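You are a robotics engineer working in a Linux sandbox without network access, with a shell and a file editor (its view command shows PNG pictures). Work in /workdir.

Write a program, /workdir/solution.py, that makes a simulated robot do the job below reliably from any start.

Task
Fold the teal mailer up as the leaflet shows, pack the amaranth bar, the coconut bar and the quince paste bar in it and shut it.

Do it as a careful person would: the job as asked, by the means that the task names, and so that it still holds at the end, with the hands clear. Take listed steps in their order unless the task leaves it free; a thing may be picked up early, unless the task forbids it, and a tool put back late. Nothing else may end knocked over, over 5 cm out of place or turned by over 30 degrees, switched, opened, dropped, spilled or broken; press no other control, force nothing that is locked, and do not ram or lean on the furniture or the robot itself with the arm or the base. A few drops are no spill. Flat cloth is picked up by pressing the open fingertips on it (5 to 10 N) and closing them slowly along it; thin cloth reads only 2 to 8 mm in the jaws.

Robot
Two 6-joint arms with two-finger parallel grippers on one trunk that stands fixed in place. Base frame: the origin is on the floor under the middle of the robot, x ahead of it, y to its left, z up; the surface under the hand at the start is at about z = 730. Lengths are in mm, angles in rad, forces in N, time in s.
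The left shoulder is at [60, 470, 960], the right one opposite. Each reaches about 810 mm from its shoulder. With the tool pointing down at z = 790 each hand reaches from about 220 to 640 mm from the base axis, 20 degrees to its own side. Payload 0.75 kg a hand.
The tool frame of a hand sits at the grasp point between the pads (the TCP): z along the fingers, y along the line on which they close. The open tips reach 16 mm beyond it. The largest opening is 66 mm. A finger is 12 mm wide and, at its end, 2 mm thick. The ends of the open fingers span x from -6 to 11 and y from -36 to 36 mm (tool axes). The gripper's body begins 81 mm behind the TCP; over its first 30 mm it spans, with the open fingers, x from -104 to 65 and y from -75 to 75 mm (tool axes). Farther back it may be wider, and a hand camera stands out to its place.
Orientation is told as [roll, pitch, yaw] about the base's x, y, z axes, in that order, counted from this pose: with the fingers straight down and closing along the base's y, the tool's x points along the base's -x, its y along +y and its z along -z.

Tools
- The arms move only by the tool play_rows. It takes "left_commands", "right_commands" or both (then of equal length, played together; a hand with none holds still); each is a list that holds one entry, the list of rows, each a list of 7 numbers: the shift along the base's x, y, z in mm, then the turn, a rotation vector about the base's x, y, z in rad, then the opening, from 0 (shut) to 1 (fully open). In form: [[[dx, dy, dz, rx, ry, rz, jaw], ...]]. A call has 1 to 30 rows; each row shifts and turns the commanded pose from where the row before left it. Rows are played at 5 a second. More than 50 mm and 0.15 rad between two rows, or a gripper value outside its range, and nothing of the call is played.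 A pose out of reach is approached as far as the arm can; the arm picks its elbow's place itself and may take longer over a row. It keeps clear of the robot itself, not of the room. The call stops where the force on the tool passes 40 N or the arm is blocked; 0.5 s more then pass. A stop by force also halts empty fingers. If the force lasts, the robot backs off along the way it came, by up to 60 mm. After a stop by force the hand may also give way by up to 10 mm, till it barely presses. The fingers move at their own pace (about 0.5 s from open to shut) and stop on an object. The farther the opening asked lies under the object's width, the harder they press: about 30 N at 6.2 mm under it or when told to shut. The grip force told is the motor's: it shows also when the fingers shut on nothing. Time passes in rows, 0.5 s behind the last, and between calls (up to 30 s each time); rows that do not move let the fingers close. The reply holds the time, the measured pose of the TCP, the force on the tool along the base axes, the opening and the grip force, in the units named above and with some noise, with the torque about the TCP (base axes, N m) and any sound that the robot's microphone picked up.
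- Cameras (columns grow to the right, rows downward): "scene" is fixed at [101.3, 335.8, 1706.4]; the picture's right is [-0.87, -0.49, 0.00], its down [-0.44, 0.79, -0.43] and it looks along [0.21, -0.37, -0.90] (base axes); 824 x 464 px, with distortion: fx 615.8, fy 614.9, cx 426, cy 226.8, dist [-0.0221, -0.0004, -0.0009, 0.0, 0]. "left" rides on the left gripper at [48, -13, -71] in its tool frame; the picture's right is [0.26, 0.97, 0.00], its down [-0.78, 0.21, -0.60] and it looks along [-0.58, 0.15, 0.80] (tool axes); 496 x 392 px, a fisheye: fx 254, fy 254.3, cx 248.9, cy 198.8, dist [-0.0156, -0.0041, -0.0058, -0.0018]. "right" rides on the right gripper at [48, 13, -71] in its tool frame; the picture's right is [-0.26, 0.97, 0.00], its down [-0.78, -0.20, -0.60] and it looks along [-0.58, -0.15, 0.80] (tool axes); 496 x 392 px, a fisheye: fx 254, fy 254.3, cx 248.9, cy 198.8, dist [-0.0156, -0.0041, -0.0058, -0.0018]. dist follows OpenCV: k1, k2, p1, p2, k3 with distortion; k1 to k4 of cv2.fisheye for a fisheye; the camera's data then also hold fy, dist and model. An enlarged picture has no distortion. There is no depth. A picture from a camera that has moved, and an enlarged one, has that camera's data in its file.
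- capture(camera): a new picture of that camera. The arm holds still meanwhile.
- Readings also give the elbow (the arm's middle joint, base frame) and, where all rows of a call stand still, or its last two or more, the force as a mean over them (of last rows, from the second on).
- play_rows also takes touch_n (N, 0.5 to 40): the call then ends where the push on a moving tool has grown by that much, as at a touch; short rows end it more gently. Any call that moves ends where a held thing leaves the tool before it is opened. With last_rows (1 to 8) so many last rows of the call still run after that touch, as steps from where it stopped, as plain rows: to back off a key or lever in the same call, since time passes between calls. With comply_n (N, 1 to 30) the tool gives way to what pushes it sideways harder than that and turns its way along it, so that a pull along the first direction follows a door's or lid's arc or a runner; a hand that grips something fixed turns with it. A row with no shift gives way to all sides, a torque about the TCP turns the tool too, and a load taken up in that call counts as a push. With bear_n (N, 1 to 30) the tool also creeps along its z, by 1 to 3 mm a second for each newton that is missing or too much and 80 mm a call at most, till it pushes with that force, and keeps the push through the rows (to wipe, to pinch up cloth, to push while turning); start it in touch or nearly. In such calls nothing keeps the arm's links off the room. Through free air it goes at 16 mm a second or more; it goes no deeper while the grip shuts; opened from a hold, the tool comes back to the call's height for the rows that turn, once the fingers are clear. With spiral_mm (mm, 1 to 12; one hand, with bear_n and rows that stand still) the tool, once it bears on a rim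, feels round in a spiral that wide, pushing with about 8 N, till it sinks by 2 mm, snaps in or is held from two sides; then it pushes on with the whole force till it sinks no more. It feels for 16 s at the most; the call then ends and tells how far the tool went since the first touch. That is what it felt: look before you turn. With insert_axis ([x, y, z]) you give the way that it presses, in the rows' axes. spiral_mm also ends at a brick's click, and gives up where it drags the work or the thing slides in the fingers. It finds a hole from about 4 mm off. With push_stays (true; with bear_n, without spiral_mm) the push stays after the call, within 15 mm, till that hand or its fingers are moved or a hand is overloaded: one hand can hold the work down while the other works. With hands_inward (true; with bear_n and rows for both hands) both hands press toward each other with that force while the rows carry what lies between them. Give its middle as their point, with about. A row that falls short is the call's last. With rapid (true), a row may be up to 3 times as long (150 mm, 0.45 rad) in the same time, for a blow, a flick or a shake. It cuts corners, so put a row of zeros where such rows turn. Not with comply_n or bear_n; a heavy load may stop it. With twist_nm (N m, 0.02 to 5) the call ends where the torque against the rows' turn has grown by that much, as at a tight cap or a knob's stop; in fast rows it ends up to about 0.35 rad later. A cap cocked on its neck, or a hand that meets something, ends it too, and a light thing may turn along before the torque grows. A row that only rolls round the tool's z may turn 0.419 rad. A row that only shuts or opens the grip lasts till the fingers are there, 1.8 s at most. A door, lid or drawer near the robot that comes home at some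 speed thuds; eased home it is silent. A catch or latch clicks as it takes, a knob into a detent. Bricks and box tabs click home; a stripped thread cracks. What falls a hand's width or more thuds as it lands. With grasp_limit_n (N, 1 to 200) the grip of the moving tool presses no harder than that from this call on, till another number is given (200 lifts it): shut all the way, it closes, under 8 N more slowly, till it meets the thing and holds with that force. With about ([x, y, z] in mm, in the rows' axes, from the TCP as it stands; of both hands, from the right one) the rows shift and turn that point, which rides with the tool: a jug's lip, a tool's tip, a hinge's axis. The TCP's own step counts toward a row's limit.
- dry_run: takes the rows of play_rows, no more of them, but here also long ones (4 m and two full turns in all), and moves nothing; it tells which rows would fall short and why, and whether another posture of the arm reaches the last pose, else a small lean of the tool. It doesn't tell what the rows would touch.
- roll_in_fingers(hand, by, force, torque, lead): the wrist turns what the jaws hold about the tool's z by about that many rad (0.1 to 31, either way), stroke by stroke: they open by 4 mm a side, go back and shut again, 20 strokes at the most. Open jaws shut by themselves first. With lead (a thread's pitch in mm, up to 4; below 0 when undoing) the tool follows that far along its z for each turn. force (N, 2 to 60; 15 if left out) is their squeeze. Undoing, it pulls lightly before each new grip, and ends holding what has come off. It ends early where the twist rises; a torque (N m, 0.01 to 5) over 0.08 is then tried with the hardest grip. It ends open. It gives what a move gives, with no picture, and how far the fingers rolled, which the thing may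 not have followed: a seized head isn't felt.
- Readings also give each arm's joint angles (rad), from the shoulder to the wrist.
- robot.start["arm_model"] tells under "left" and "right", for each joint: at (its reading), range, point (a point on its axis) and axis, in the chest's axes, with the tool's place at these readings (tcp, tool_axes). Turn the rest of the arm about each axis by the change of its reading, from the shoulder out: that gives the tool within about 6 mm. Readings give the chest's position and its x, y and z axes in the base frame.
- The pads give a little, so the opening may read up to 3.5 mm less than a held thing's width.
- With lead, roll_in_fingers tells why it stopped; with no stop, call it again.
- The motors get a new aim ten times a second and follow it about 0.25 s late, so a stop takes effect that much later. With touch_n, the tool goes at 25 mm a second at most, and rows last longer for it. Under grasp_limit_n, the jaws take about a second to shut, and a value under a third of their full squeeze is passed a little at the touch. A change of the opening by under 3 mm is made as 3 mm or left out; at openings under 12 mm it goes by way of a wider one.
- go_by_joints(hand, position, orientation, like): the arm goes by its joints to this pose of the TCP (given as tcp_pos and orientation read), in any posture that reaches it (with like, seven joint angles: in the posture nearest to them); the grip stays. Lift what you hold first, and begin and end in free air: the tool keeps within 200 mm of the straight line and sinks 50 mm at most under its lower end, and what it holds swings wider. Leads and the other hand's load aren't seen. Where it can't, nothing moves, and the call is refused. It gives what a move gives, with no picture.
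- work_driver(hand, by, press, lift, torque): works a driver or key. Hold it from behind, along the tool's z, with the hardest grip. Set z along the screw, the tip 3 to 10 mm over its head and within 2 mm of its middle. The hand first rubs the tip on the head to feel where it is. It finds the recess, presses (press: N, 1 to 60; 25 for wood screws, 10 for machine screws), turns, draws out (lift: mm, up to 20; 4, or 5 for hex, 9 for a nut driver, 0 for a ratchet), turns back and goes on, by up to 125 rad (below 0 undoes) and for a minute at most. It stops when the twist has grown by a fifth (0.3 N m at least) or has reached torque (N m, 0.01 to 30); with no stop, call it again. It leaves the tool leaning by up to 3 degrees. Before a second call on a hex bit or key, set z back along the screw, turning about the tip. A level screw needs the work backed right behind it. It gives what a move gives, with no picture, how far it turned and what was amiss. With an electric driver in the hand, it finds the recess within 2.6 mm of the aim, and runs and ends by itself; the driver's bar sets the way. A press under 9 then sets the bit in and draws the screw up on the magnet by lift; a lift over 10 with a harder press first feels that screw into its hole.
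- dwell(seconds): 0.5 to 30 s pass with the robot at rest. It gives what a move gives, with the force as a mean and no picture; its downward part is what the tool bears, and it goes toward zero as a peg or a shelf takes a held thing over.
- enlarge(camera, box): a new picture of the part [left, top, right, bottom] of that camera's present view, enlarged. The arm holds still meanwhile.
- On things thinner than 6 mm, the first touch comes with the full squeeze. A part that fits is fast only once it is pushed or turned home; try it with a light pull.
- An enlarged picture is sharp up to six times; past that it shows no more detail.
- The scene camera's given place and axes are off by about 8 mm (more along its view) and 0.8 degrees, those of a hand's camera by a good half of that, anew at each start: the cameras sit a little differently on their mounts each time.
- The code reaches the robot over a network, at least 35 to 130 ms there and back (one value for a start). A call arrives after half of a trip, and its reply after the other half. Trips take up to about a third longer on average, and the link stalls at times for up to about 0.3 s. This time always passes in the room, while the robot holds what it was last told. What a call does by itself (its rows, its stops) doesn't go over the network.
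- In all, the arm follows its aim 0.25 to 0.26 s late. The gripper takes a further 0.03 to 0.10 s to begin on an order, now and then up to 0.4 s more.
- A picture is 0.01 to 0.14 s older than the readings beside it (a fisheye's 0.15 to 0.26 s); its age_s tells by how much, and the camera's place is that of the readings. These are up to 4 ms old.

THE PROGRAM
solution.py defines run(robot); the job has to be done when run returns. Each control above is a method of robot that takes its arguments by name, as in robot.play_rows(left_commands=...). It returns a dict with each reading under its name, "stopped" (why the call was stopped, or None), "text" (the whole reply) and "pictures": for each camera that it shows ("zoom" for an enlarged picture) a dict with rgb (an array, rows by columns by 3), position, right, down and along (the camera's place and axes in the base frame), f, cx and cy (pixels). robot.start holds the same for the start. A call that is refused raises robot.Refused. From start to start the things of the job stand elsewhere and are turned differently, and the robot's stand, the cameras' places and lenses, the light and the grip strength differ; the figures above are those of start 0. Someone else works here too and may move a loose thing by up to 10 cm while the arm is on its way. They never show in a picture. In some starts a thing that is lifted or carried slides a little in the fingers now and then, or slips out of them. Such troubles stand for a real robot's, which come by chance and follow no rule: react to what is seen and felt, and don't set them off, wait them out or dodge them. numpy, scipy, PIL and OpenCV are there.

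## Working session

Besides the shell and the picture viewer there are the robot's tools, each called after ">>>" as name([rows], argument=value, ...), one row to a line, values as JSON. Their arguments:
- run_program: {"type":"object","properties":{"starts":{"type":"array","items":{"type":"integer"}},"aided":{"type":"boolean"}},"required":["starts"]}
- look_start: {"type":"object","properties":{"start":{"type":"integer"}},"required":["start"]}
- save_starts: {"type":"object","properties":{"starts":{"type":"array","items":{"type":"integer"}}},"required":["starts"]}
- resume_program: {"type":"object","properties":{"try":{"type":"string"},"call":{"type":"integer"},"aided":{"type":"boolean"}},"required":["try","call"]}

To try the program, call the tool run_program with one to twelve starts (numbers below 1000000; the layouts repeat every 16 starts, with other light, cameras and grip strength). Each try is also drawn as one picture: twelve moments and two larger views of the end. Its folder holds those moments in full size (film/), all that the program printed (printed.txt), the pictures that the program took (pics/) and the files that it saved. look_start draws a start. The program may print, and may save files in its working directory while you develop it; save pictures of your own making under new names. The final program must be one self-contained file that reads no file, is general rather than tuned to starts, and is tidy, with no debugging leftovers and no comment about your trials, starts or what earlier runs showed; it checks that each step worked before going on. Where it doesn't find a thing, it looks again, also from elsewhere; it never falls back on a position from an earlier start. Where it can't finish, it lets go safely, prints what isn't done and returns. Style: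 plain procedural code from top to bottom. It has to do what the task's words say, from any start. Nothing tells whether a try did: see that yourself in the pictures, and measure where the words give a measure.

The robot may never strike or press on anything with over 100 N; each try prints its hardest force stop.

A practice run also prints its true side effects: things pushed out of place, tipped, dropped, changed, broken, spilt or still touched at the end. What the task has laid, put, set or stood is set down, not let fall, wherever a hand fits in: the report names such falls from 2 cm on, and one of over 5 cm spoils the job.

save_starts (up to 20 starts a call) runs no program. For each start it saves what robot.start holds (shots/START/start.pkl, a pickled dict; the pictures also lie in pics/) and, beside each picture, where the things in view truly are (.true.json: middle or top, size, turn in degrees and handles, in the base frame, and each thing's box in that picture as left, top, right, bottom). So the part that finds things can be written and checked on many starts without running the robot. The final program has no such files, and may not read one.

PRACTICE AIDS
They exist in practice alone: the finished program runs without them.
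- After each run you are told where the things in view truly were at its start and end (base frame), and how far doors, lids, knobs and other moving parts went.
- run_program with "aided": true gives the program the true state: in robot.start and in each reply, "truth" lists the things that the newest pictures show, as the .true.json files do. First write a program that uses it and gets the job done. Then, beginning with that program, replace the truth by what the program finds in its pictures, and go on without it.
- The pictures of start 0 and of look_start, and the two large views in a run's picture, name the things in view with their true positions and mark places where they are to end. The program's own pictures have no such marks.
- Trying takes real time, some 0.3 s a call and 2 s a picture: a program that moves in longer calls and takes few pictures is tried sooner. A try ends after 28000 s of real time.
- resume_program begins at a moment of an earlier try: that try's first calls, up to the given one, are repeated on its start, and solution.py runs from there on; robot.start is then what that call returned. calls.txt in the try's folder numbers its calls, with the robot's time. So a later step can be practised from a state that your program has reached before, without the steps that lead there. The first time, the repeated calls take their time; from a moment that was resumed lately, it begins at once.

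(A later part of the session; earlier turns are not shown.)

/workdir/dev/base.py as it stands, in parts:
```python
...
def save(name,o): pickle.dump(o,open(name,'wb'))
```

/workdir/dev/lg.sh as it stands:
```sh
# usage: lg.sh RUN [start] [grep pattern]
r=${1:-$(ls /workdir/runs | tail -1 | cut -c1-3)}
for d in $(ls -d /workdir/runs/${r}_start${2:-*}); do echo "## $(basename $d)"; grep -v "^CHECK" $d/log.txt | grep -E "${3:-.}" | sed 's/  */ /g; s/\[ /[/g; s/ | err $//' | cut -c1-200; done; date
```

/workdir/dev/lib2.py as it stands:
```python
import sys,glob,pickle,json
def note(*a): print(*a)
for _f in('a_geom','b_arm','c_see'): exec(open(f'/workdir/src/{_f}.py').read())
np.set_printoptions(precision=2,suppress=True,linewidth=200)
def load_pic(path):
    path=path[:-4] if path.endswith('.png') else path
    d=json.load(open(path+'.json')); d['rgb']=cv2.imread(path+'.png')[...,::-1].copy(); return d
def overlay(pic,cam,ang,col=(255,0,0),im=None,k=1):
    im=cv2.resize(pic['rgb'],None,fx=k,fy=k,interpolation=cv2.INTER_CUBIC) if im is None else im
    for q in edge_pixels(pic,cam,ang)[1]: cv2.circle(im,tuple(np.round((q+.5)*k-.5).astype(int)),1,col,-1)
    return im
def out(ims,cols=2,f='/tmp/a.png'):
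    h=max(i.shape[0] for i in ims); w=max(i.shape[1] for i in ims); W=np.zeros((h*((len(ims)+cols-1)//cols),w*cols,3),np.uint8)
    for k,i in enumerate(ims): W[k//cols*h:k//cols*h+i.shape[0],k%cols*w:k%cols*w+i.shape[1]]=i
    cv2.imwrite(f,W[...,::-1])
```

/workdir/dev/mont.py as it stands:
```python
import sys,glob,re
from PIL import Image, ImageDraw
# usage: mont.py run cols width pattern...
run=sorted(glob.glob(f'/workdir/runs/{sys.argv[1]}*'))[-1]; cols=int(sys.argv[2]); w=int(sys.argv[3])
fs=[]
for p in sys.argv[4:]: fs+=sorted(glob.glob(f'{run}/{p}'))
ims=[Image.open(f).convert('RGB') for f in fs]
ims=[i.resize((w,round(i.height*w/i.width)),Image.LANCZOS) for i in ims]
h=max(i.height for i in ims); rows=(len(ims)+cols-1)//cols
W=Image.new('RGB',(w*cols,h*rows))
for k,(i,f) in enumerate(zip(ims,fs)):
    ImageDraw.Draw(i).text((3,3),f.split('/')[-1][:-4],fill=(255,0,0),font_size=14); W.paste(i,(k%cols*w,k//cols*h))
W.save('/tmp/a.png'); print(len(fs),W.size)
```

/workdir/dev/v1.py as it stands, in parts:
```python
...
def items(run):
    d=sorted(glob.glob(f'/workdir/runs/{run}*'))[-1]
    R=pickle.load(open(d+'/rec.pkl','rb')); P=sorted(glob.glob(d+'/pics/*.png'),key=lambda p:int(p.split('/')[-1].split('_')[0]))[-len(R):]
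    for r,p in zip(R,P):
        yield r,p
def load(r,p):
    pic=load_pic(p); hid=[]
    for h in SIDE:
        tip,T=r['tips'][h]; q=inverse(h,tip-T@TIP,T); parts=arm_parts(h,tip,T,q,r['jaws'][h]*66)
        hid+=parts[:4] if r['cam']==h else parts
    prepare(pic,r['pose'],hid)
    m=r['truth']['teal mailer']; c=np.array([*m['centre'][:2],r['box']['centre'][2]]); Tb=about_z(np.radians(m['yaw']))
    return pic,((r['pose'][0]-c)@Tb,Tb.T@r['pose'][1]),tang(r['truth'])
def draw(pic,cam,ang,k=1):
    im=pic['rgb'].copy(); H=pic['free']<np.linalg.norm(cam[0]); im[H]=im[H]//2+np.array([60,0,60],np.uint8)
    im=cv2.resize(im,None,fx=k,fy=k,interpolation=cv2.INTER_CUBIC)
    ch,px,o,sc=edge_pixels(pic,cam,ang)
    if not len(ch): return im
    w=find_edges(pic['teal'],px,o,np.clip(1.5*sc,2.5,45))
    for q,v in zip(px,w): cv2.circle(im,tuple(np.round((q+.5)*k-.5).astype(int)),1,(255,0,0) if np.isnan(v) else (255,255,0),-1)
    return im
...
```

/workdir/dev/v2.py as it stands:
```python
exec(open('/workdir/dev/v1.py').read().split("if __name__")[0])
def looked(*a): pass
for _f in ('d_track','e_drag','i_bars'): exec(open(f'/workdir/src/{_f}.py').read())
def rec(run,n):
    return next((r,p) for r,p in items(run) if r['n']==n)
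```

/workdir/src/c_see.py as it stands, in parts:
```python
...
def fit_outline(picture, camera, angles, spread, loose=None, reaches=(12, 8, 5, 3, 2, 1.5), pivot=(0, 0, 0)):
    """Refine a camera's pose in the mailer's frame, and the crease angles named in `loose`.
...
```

```bash
cd /workdir; sed -n '136,147p' runs/060_start17/calls.txt | cut -c1-220; sh dev/lg.sh 060 17 | sed -n '/STEP 3/,/STEP 5/p' | cut -c1-170 | head -20; ls runs/060_start17/film | head -20
```

```text
136 212.3 s play_rows
137 213.5 s play_rows
138 213.9 s capture
139 216.4 s play_rows
140 219.7 s play_rows
141 222.2 s play_rows
142 223.7 s play_rows
143 226.6 s play_rows
144 227.5 s go_by_joints
145 228.3 s go_by_joints
146 229.9 s play_rows
147 231.6 s play_rows
STEP 3 lift the lid off the table
[118 t=184] look l 129 0.87 [0 1 0] (282,-57,-93,t0)
[122 t=190] look r 207 0.88 [1 2 1] (282,-57,-93,t0)
[128 t=200] prising back=29 lid=13 (281,-56,-94,t0) tip [30 145 106] miss [4 -2 -4] F [-3 10 0] w 66.1
[130 t=202] prised back=8 lid=0 (280,-56,-94,t0) tip [25 163 108] miss [0 -1 1] F [5 -7 0] w 66.1
[132 t=203] look r 212 0.89 [-1 2 2] (280,-56,-94,t0)
[135 t=210] bent back=69 lid=10 (280,-56,-94,t0) tip [27 58 149] miss [1 1 0] F [-4 8 0] w 66.1
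[138 t=214] look r 179 0.92 [0 -1 2] (280,-56,-94,t0) back=29 lid=1
STEP 4 raise the front
 TEXT 143 stopped in row 12 (right hand): the force on the tool passed its limit at 50 N (the readings are from after the stop); the commanded pose is now the measured on
[143 t=227] AMISS raise the front | a move was cut short (stopped in row 12 (right hand): the force on the tool passed its limit at 50 N (the readings are from after the 
[159 t=249] dragged 1 1 est (358,-48,-98) (358,-47,-98,t0) back=27
[168 t=262] dragged 1 1 est (379,-56,-91) (379,-55,-92,t0) 
[170 t=266] look l 87 0.84 [2 0 1] (379,-55,-92,t0)
[174 t=274] look r 101 0.92 [-2 0 0] (379,-55,-92,t0)
[180 t=284] prising front=2 (383,-55,-91,t0) tip [-14 -47 39] miss [12 17 -8] F [1 -1 -3] w 66.1
[182 t=286] prised (383,-55,-91,t0) tip [-26 -81 46] miss [0 0 0] F [-6 2 -3] w 66.1
[184 t=288] look r 135 0.89 [-1 -4 -1] (383,-55,-91,t0)
[190 t=298] prising front=32 (388,-55,-89,t0) tip [-22 -64 38] miss [3 -1 -8] F [-1 -13 -2] w 66.1
[192 t=300] prised front=11 (388,-55,-89,t0) tip [-27 -81 45] miss [-1 0 -1] F [-5 3 -2] w 66.1
00_0s.png
01_51s.png
02_86s.png
03_132s.png
04_211s.png
05_292s.png
06_446s.png
07_624s.png
08_780s.png
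09_977s.png
10_1105s.png
11_1286s.png
```

```bash
cd /workdir; ls runs/060_start17/pics | sed -n '40,56p' | tr '\n' ' '; python3 - <<'E'
import pickle
R=pickle.load(open('/workdir/runs/060_start17/rec.pkl','rb'))
for i,r in enumerate(R):
    if 136<=r['n']<=170: m=r['truth']['teal mailer']; print(i,r['n'],r['kind'],r['cam'],m['centre'],m['yaw'],m['tilt'])
E
```

```text
052_left.png 055_left.json 055_left.png 058_left.json 058_left.png 064_left.json 064_left.png 070_left.json 070_left.png 074_left.json 074_left.png 076_left.json 076_left.png 078_left.json 078_left.png 091_scene.json 091_scene.png 43 138 capture right [280.0, -56.0, 731.0] -94.0 0
44 149 capture scene [294.0, -51.0, 732.0] -100.0 0
45 150 enlarge scene [294.0, -51.0, 732.0] -100.0 0
46 158 capture scene [358.0, -47.0, 732.0] -98.0 0
47 159 enlarge scene [358.0, -47.0, 732.0] -98.0 0
48 167 capture scene [379.0, -55.0, 731.0] -92.0 0
49 168 enlarge scene [379.0, -55.0, 731.0] -92.0 0
50 170 capture left [379.0, -55.0, 731.0] -92.0 0
```

```bash
cd /workdir; python3 dev/mont.py 060_start17 2 700 pics/149_*.png pics/150_*.png pics/158_*.png film/04_211s.png
```

```text
1 (1400, 438)
```

View /tmp/a.png

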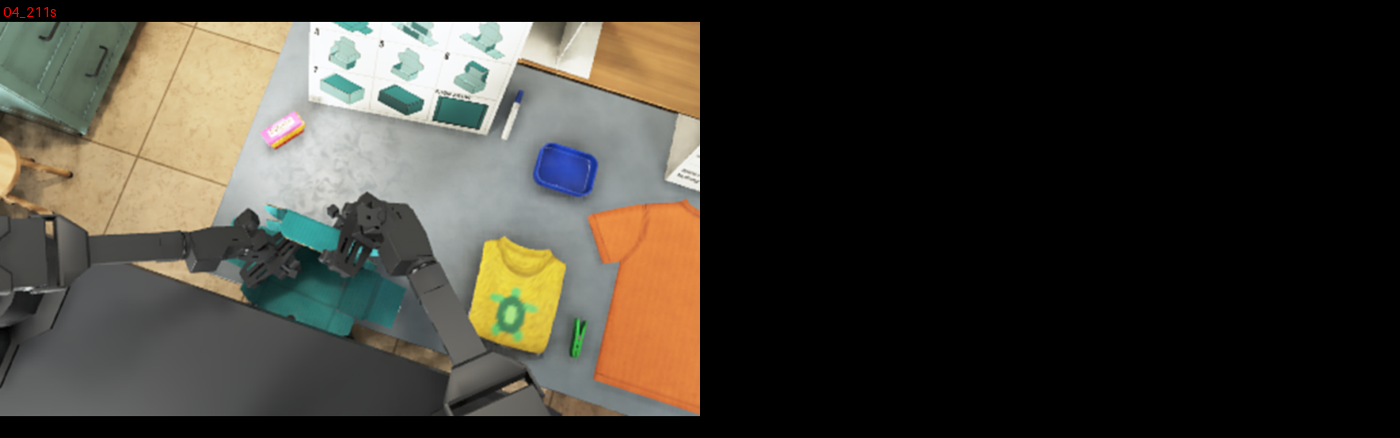

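```bash
cd /workdir; ls runs/060_start17/pics | grep png | grep -E "^1[45]" | tr '\n' ' '; python3 dev/mont.py 060_start17 2 700 'pics/14[5-9]_[sz]*.png' 'pics/15*_[sz]*.png'
```

```text
141_left.png 146_right.png 153_right.png 155_right.png 157_right.png Traceback (most recent call last):
  File "/workdir/dev/mont.py", line 9, in <module>
    h=max(i.height for i in ims); rows=(len(ims)+cols-1)//cols
ValueError: max() iterable argument is empty
```

View /tmp/a.png

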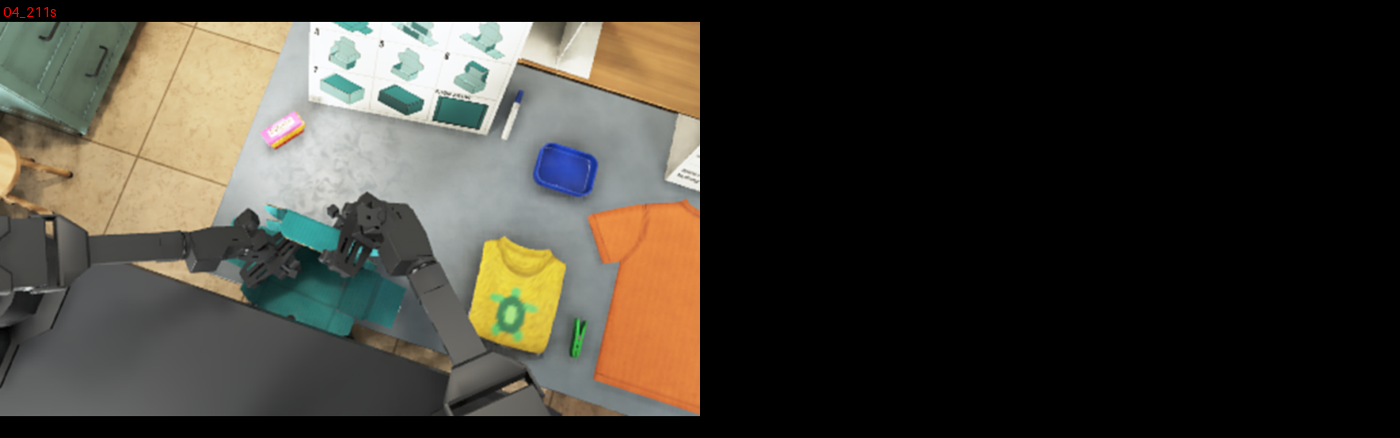

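```bash
cd /workdir; cat > dev/pic.py <<'E'
# usage: pic.py RUN cols width n n n ...   (my call numbers)
import sys,glob,pickle
from PIL import Image, ImageDraw
run=sorted(glob.glob(f'/workdir/runs/{sys.argv[1]}*'))[-1]; cols=int(sys.argv[2]); w=int(sys.argv[3])
R=pickle.load(open(run+'/rec.pkl','rb')); P=sorted(glob.glob(run+'/pics/*.png'),key=lambda f:int(f.split('/')[-1].split('_')[0])); P=P[len(P)-len(R):]
M={r['n']:p for r,p in zip(R,P)}
fs=[(n,M[n]) for n in map(int,sys.argv[4:])]
ims=[Image.open(f).convert('RGB') for _,f in fs]; ims=[i.resize((w,round(i.height*w/i.width)),Image.LANCZOS) for i in ims]
h=max(i.height for i in ims); W=Image.new('RGB',(w*cols,h*((len(ims)+cols-1)//cols)))
for k,(i,(n,f)) in enumerate(zip(ims,fs)):
    ImageDraw.Draw(i).text((3,3),f'{n} '+f.split('/')[-1][:-4],fill=(255,0,0),font_size=14); W.paste(i,(k%cols*w,k//cols*h))
W.save('/tmp/a.png'); print(W.size)
E
python3 dev/pic.py 060_start17 2 700 149 150 158 159
```

```text
(1400, 788)
```

View /tmp/a.png

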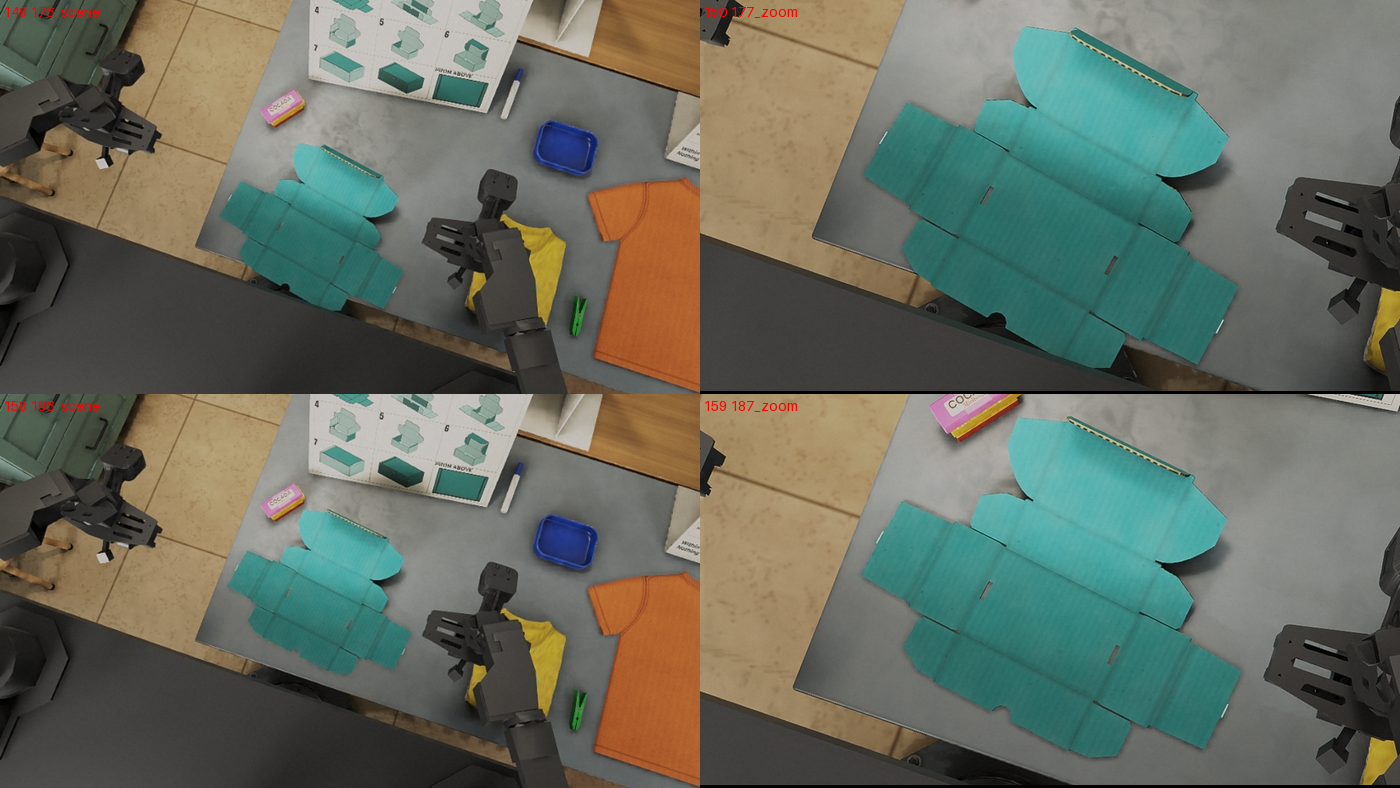

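```bash
cd /workdir; cat dev/v1.py | head -40; sh dev/lg.sh 060 22 | sed -n '/STEP 9/,/STEP 11/p' | cut -c1-140
```

```text
exec(open('/workdir/dev/lib2.py').read())
from types import SimpleNamespace
SHORT = {'back wall': 'back', 'front wall': 'front', 'lid': 'lid', 'tuck flap': 'tuck'}
for _h in SIDE:
    for _c, _d in (('outer wall', 'outer'), ('wall top', 'top'), ('inner wall', 'inner'), ('front ear', 'front ear'), ('back ear', 'back ear'), ('lid wing', 'wing')): SHORT[_h + ' ' + _c] = _h + ' ' + _d
def tang(T): return {SHORT[k[12:]]: t['now'] for k, t in T.items() if 'now' in t and k[12:] in SHORT}
def items(run):
    d=sorted(glob.glob(f'/workdir/runs/{run}*'))[-1]
    R=pickle.load(open(d+'/rec.pkl','rb')); P=sorted(glob.glob(d+'/pics/*.png'),key=lambda p:int(p.split('/')[-1].split('_')[0]))[-len(R):]
    for r,p in zip(R,P):
        yield r,p
def load(r,p):
    pic=load_pic(p); hid=[]
    for h in SIDE:
        tip,T=r['tips'][h]; q=inverse(h,tip-T@TIP,T); parts=arm_parts(h,tip,T,q,r['jaws'][h]*66)
        hid+=parts[:4] if r['cam']==h else parts
    prepare(pic,r['pose'],hid)
    m=r['truth']['teal mailer']; c=np.array([*m['centre'][:2],r['box']['centre'][2]]); Tb=about_z(np.radians(m['yaw']))
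    return pic,((r['pose'][0]-c)@Tb,Tb.T@r['pose'][1]),tang(r['truth'])
def draw(pic,cam,ang,k=1):
    im=pic['rgb'].copy(); H=pic['free']<np.linalg.norm(cam[0]); im[H]=im[H]//2+np.array([60,0,60],np.uint8)
    im=cv2.resize(im,None,fx=k,fy=k,interpolation=cv2.INTER_CUBIC)
    ch,px,o,sc=edge_pixels(pic,cam,ang)
    if not len(ch): return im
    w=find_edges(pic['teal'],px,o,np.clip(1.5*sc,2.5,45))
    for q,v in zip(px,w): cv2.circle(im,tuple(np.round((q+.5)*k-.5).astype(int)),1,(255,0,0) if np.isnan(v) else (255,255,0),-1)
    return im
if __name__=='__main__':
    ims=[]
    for r,p in items(sys.argv[1]):
        if len(sys.argv)>2 and str(r['n']) not in sys.argv[2:]: continue
        pic,cam,ang=load(r,p); t=time.time()
        tip=r['tips'].get(r['cam'],(r['box']['centre'],))[0]; piv=(tip-r['box']['centre'])@r['box']['turn']
        loose={n:(4 if a>3 else 1.5) for n,a in ang.items()}
        seen,a2,n,doubt=fit_outline(pic,cam,ang,(5,5,2.5,.015,.015,.03),loose,pivot=piv)
        mv=seen[0]+seen[1]@cam[1].T@(piv-cam[0])-piv
        print(r['n'],r['cam'],n,'of',len(edge_pixels(pic,seen,a2)[0]),'moved',mv,'yaw %.1f'%np.degrees(heading(seen[1]@cam[1].T)),round(doubt,2),{k:round(a2[k]-ang[k]) for k in ang if abs(a2[k]-ang[k])>1.5},'%.1fs'%(time.time()-t))
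        ims.append(draw(pic,seen,a2))
    out(ims[:12],3)
STEP 9 fold the left front ear
[237 t=491] look l 94 0.85 [-1 0 0] (363,-51,-91,t0)
[240 t=497] bent LFear=145 (363,-51,-91,t0) tip [-51 -24 35] miss [-1 5 -1] F [-6 -2 2] w 0.0
[244 t=516] look l 133 0.84 [0 0 0] (363,-52,-91,t0) LFear=88 | err LFear=42
STEP 10 set the back upright
[251 t=529] look l 90 0.83 [1 3 2] (362,-52,-91,t0) back=84 | err front=6 LFear=42
STEP 11 raise the left side
```

```bash
cd /workdir; cat > dev/v3.py <<'E'
exec(open('/workdir/dev/v2.py').read())
# usage: v3.py RUN:n ...   overlay of true angles after a pose fit
ims=[]
for a in sys.argv[1:]:
    run,n=a.split(':'); r,p=rec(run,int(n)); pic,cam,ang=load(r,p)
    tip=r['tips'].get(r['cam'],(r['box']['centre'],))[0]; piv=(tip-r['box']['centre'])@r['box']['turn']
    seen,a2,k,share=fit_outline(pic,cam,ang,(5,5,2.5,.015,.015,.03),{n:3 for n,v in ang.items() if abs(v)>3},pivot=piv)
    print(a,k,round(share,2)); ims.append(draw(pic,seen,a2))
out(ims,3)
E
python3 dev/v3.py 060_start22:244 060_start22:335 060_start31:317 060_start22:361 060_start17:435 060_start17:342
```

```text
060_start22:244 136 0.87
060_start22:335 87 0.84
060_start31:317 32 1.0
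060_start22:361 140 0.91
060_start17:435 96 0.78
060_start17:342 122 0.95
```

View /tmp/a.png

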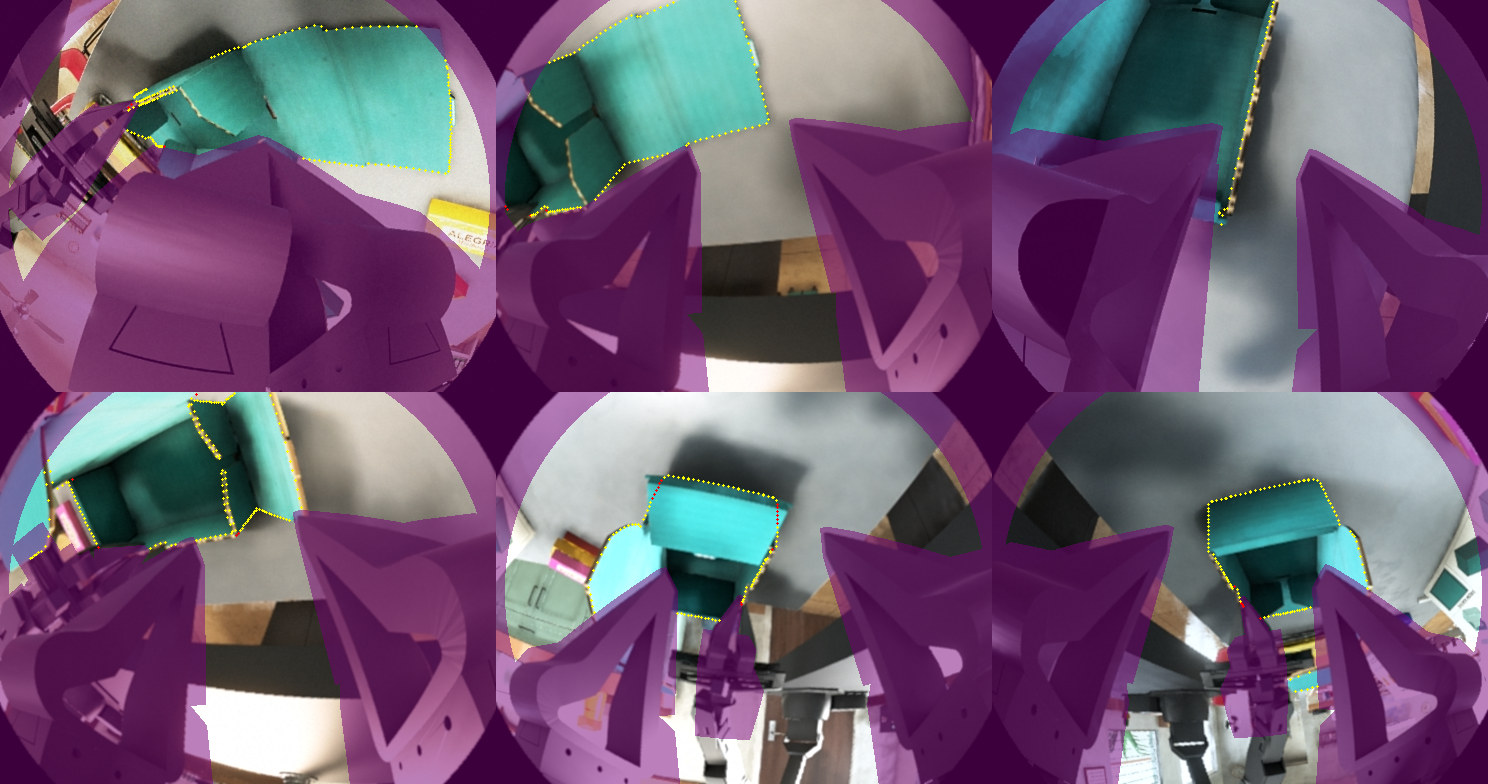

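```bash
cd /workdir; ls runs/059_start26 | head -30 | tr '\n' ' '; for d in runs/05[6-9]_start* runs/060_*; do grep -H -B3 -A6 "left the tool" $d/log.txt | grep -E "gripped|TEXT|saw|left true" | grep -B1 -A3 gripped | sed 's/  */ /g; s/runs.//; s/.log.txt//' | cut -c1-150; done; grep -c gripped runs/05[6-9]_start*/log.txt runs/060*/log.txt | sed 's/runs.//; s/.log.txt//' | tr '\n' ' '
```

```text
calls.txt film film.png log.txt pics printed.txt rec.pkl s1.pkl s2.pkl solution.py 058_start22-[24 t=38] saw coc [314. 215.] 80 1.32 true [308, 216, 738] -100 t0
058_start22-[28 t=44] coc gripped true [311, 215, 738] -100 t0 tip [315. 214. 733.] w 31.7 g 5.0 (335,-59,-71,t0) 
058_start22: TEXT 30 stopped in row 15 (left hand): the held thing left the tool; the commanded pose is now the measured one
058_start26-[45 t=64] saw coc [407. 127.] 140 1.32 true [402, 129, 738] 141 t0
058_start26-[50 t=70] coc gripped true [403, 129, 738] 141 t0 tip [412. 125. 735.] w 31.9 g 3.5 (424,-62,160,t0) 
058_start26: TEXT 51 stopped in row 5 (left hand): the held thing left the tool; the commanded pose is now the measured one
059_start26-[26 t=39] saw ama [556. 107.] 108 1.26 true [550, 112, 738] -71 t0
059_start26-[31 t=46] ama gripped true [550, 111, 738] -71 t0 tip [558. 103. 738.] w 36.7 g 4.9 (424,-62,160,t0) 
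059_start26: TEXT 32 stopped in row 3 (left hand): the held thing left the tool; the commanded pose is now the measured one
059_start26: TEXT 33 stopped (left hand): the held thing left the tool; the commanded pose is now the measured one
059_start26-[44 t=65] saw ama [555. 109.] 108 1.32 true [551, 113, 738] -71 t0
059_start26-[49 t=72] ama gripped true [551, 113, 738] -71 t0 tip [557. 108. 735.] w 34.7 g 5.1 (424,-62,160,t0) 
059_start26-[57 t=81] ama left true [507, 129, 738] -29 t0 tip [493. 143. 818.] w 43.7 g 0.0 (424,-62,160,t0) 
059_start26-[63 t=89] saw ama [512. 126.] 150 1.3 true [507, 129, 738] -29 t0
059_start26-[65 t=91] saw coc [407. 126.] 140 1.3 true [402, 129, 738] 141 t0
060_start26-[616 t=1370] saw coc [496. 150. -2.] 1 1.18 true [490, 152, 738] -178 t0
060_start26-[620 t=1376] coc gripped true [490, 151, 738] -178 t0 tip [500. 149. 733.] w 31.6 g 5.2 (373,-33,-89,t0) front=88 lid=-44
060_start26: TEXT 622 stopped in row 13 (left hand): the held thing left the tool; the commanded pose is now the measured one
056_start0:0 056_start1:0 056_start10:0 056_start11:0 056_start13:0 056_start14:0 056_start2:0 056_start3:0 056_start5:0 056_start7:0 056_start8:0 056_start9:0 057_start17:2 057_start26:1 057_start31:0 058_start17:2 058_start22:1 058_start26:2 058_start31:0 059_start17:2 059_start22:1 059_start26:3 059_start31:0 060_start17:5 060_start22:1 060_start26:3 060_start31:0 
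```

```bash
cd /workdir; python3 dev/pic.py 060_start26 3 496 616 620 31 ; cp /tmp/a.png /tmp/b.png; python3 - <<'E'
from PIL import Image
import subprocess
subprocess.run('python3 dev/pic.py 060_start17 3 496 578 583 545'.split())
a=Image.open('/tmp/b.png'); b=Image.open('/tmp/a.png'); c=Image.open('/workdir/runs/060_start26/film/'+sorted(__import__('os').listdir('/workdir/runs/060_start26/film'))[-1]).convert('RGB')
W=Image.new('RGB',(a.width,a.height*2)); W.paste(a,(0,0)); W.paste(b,(0,a.height)); W.save('/tmp/a.png')
E
```

```text
(1488, 392)
(1488, 392)
```

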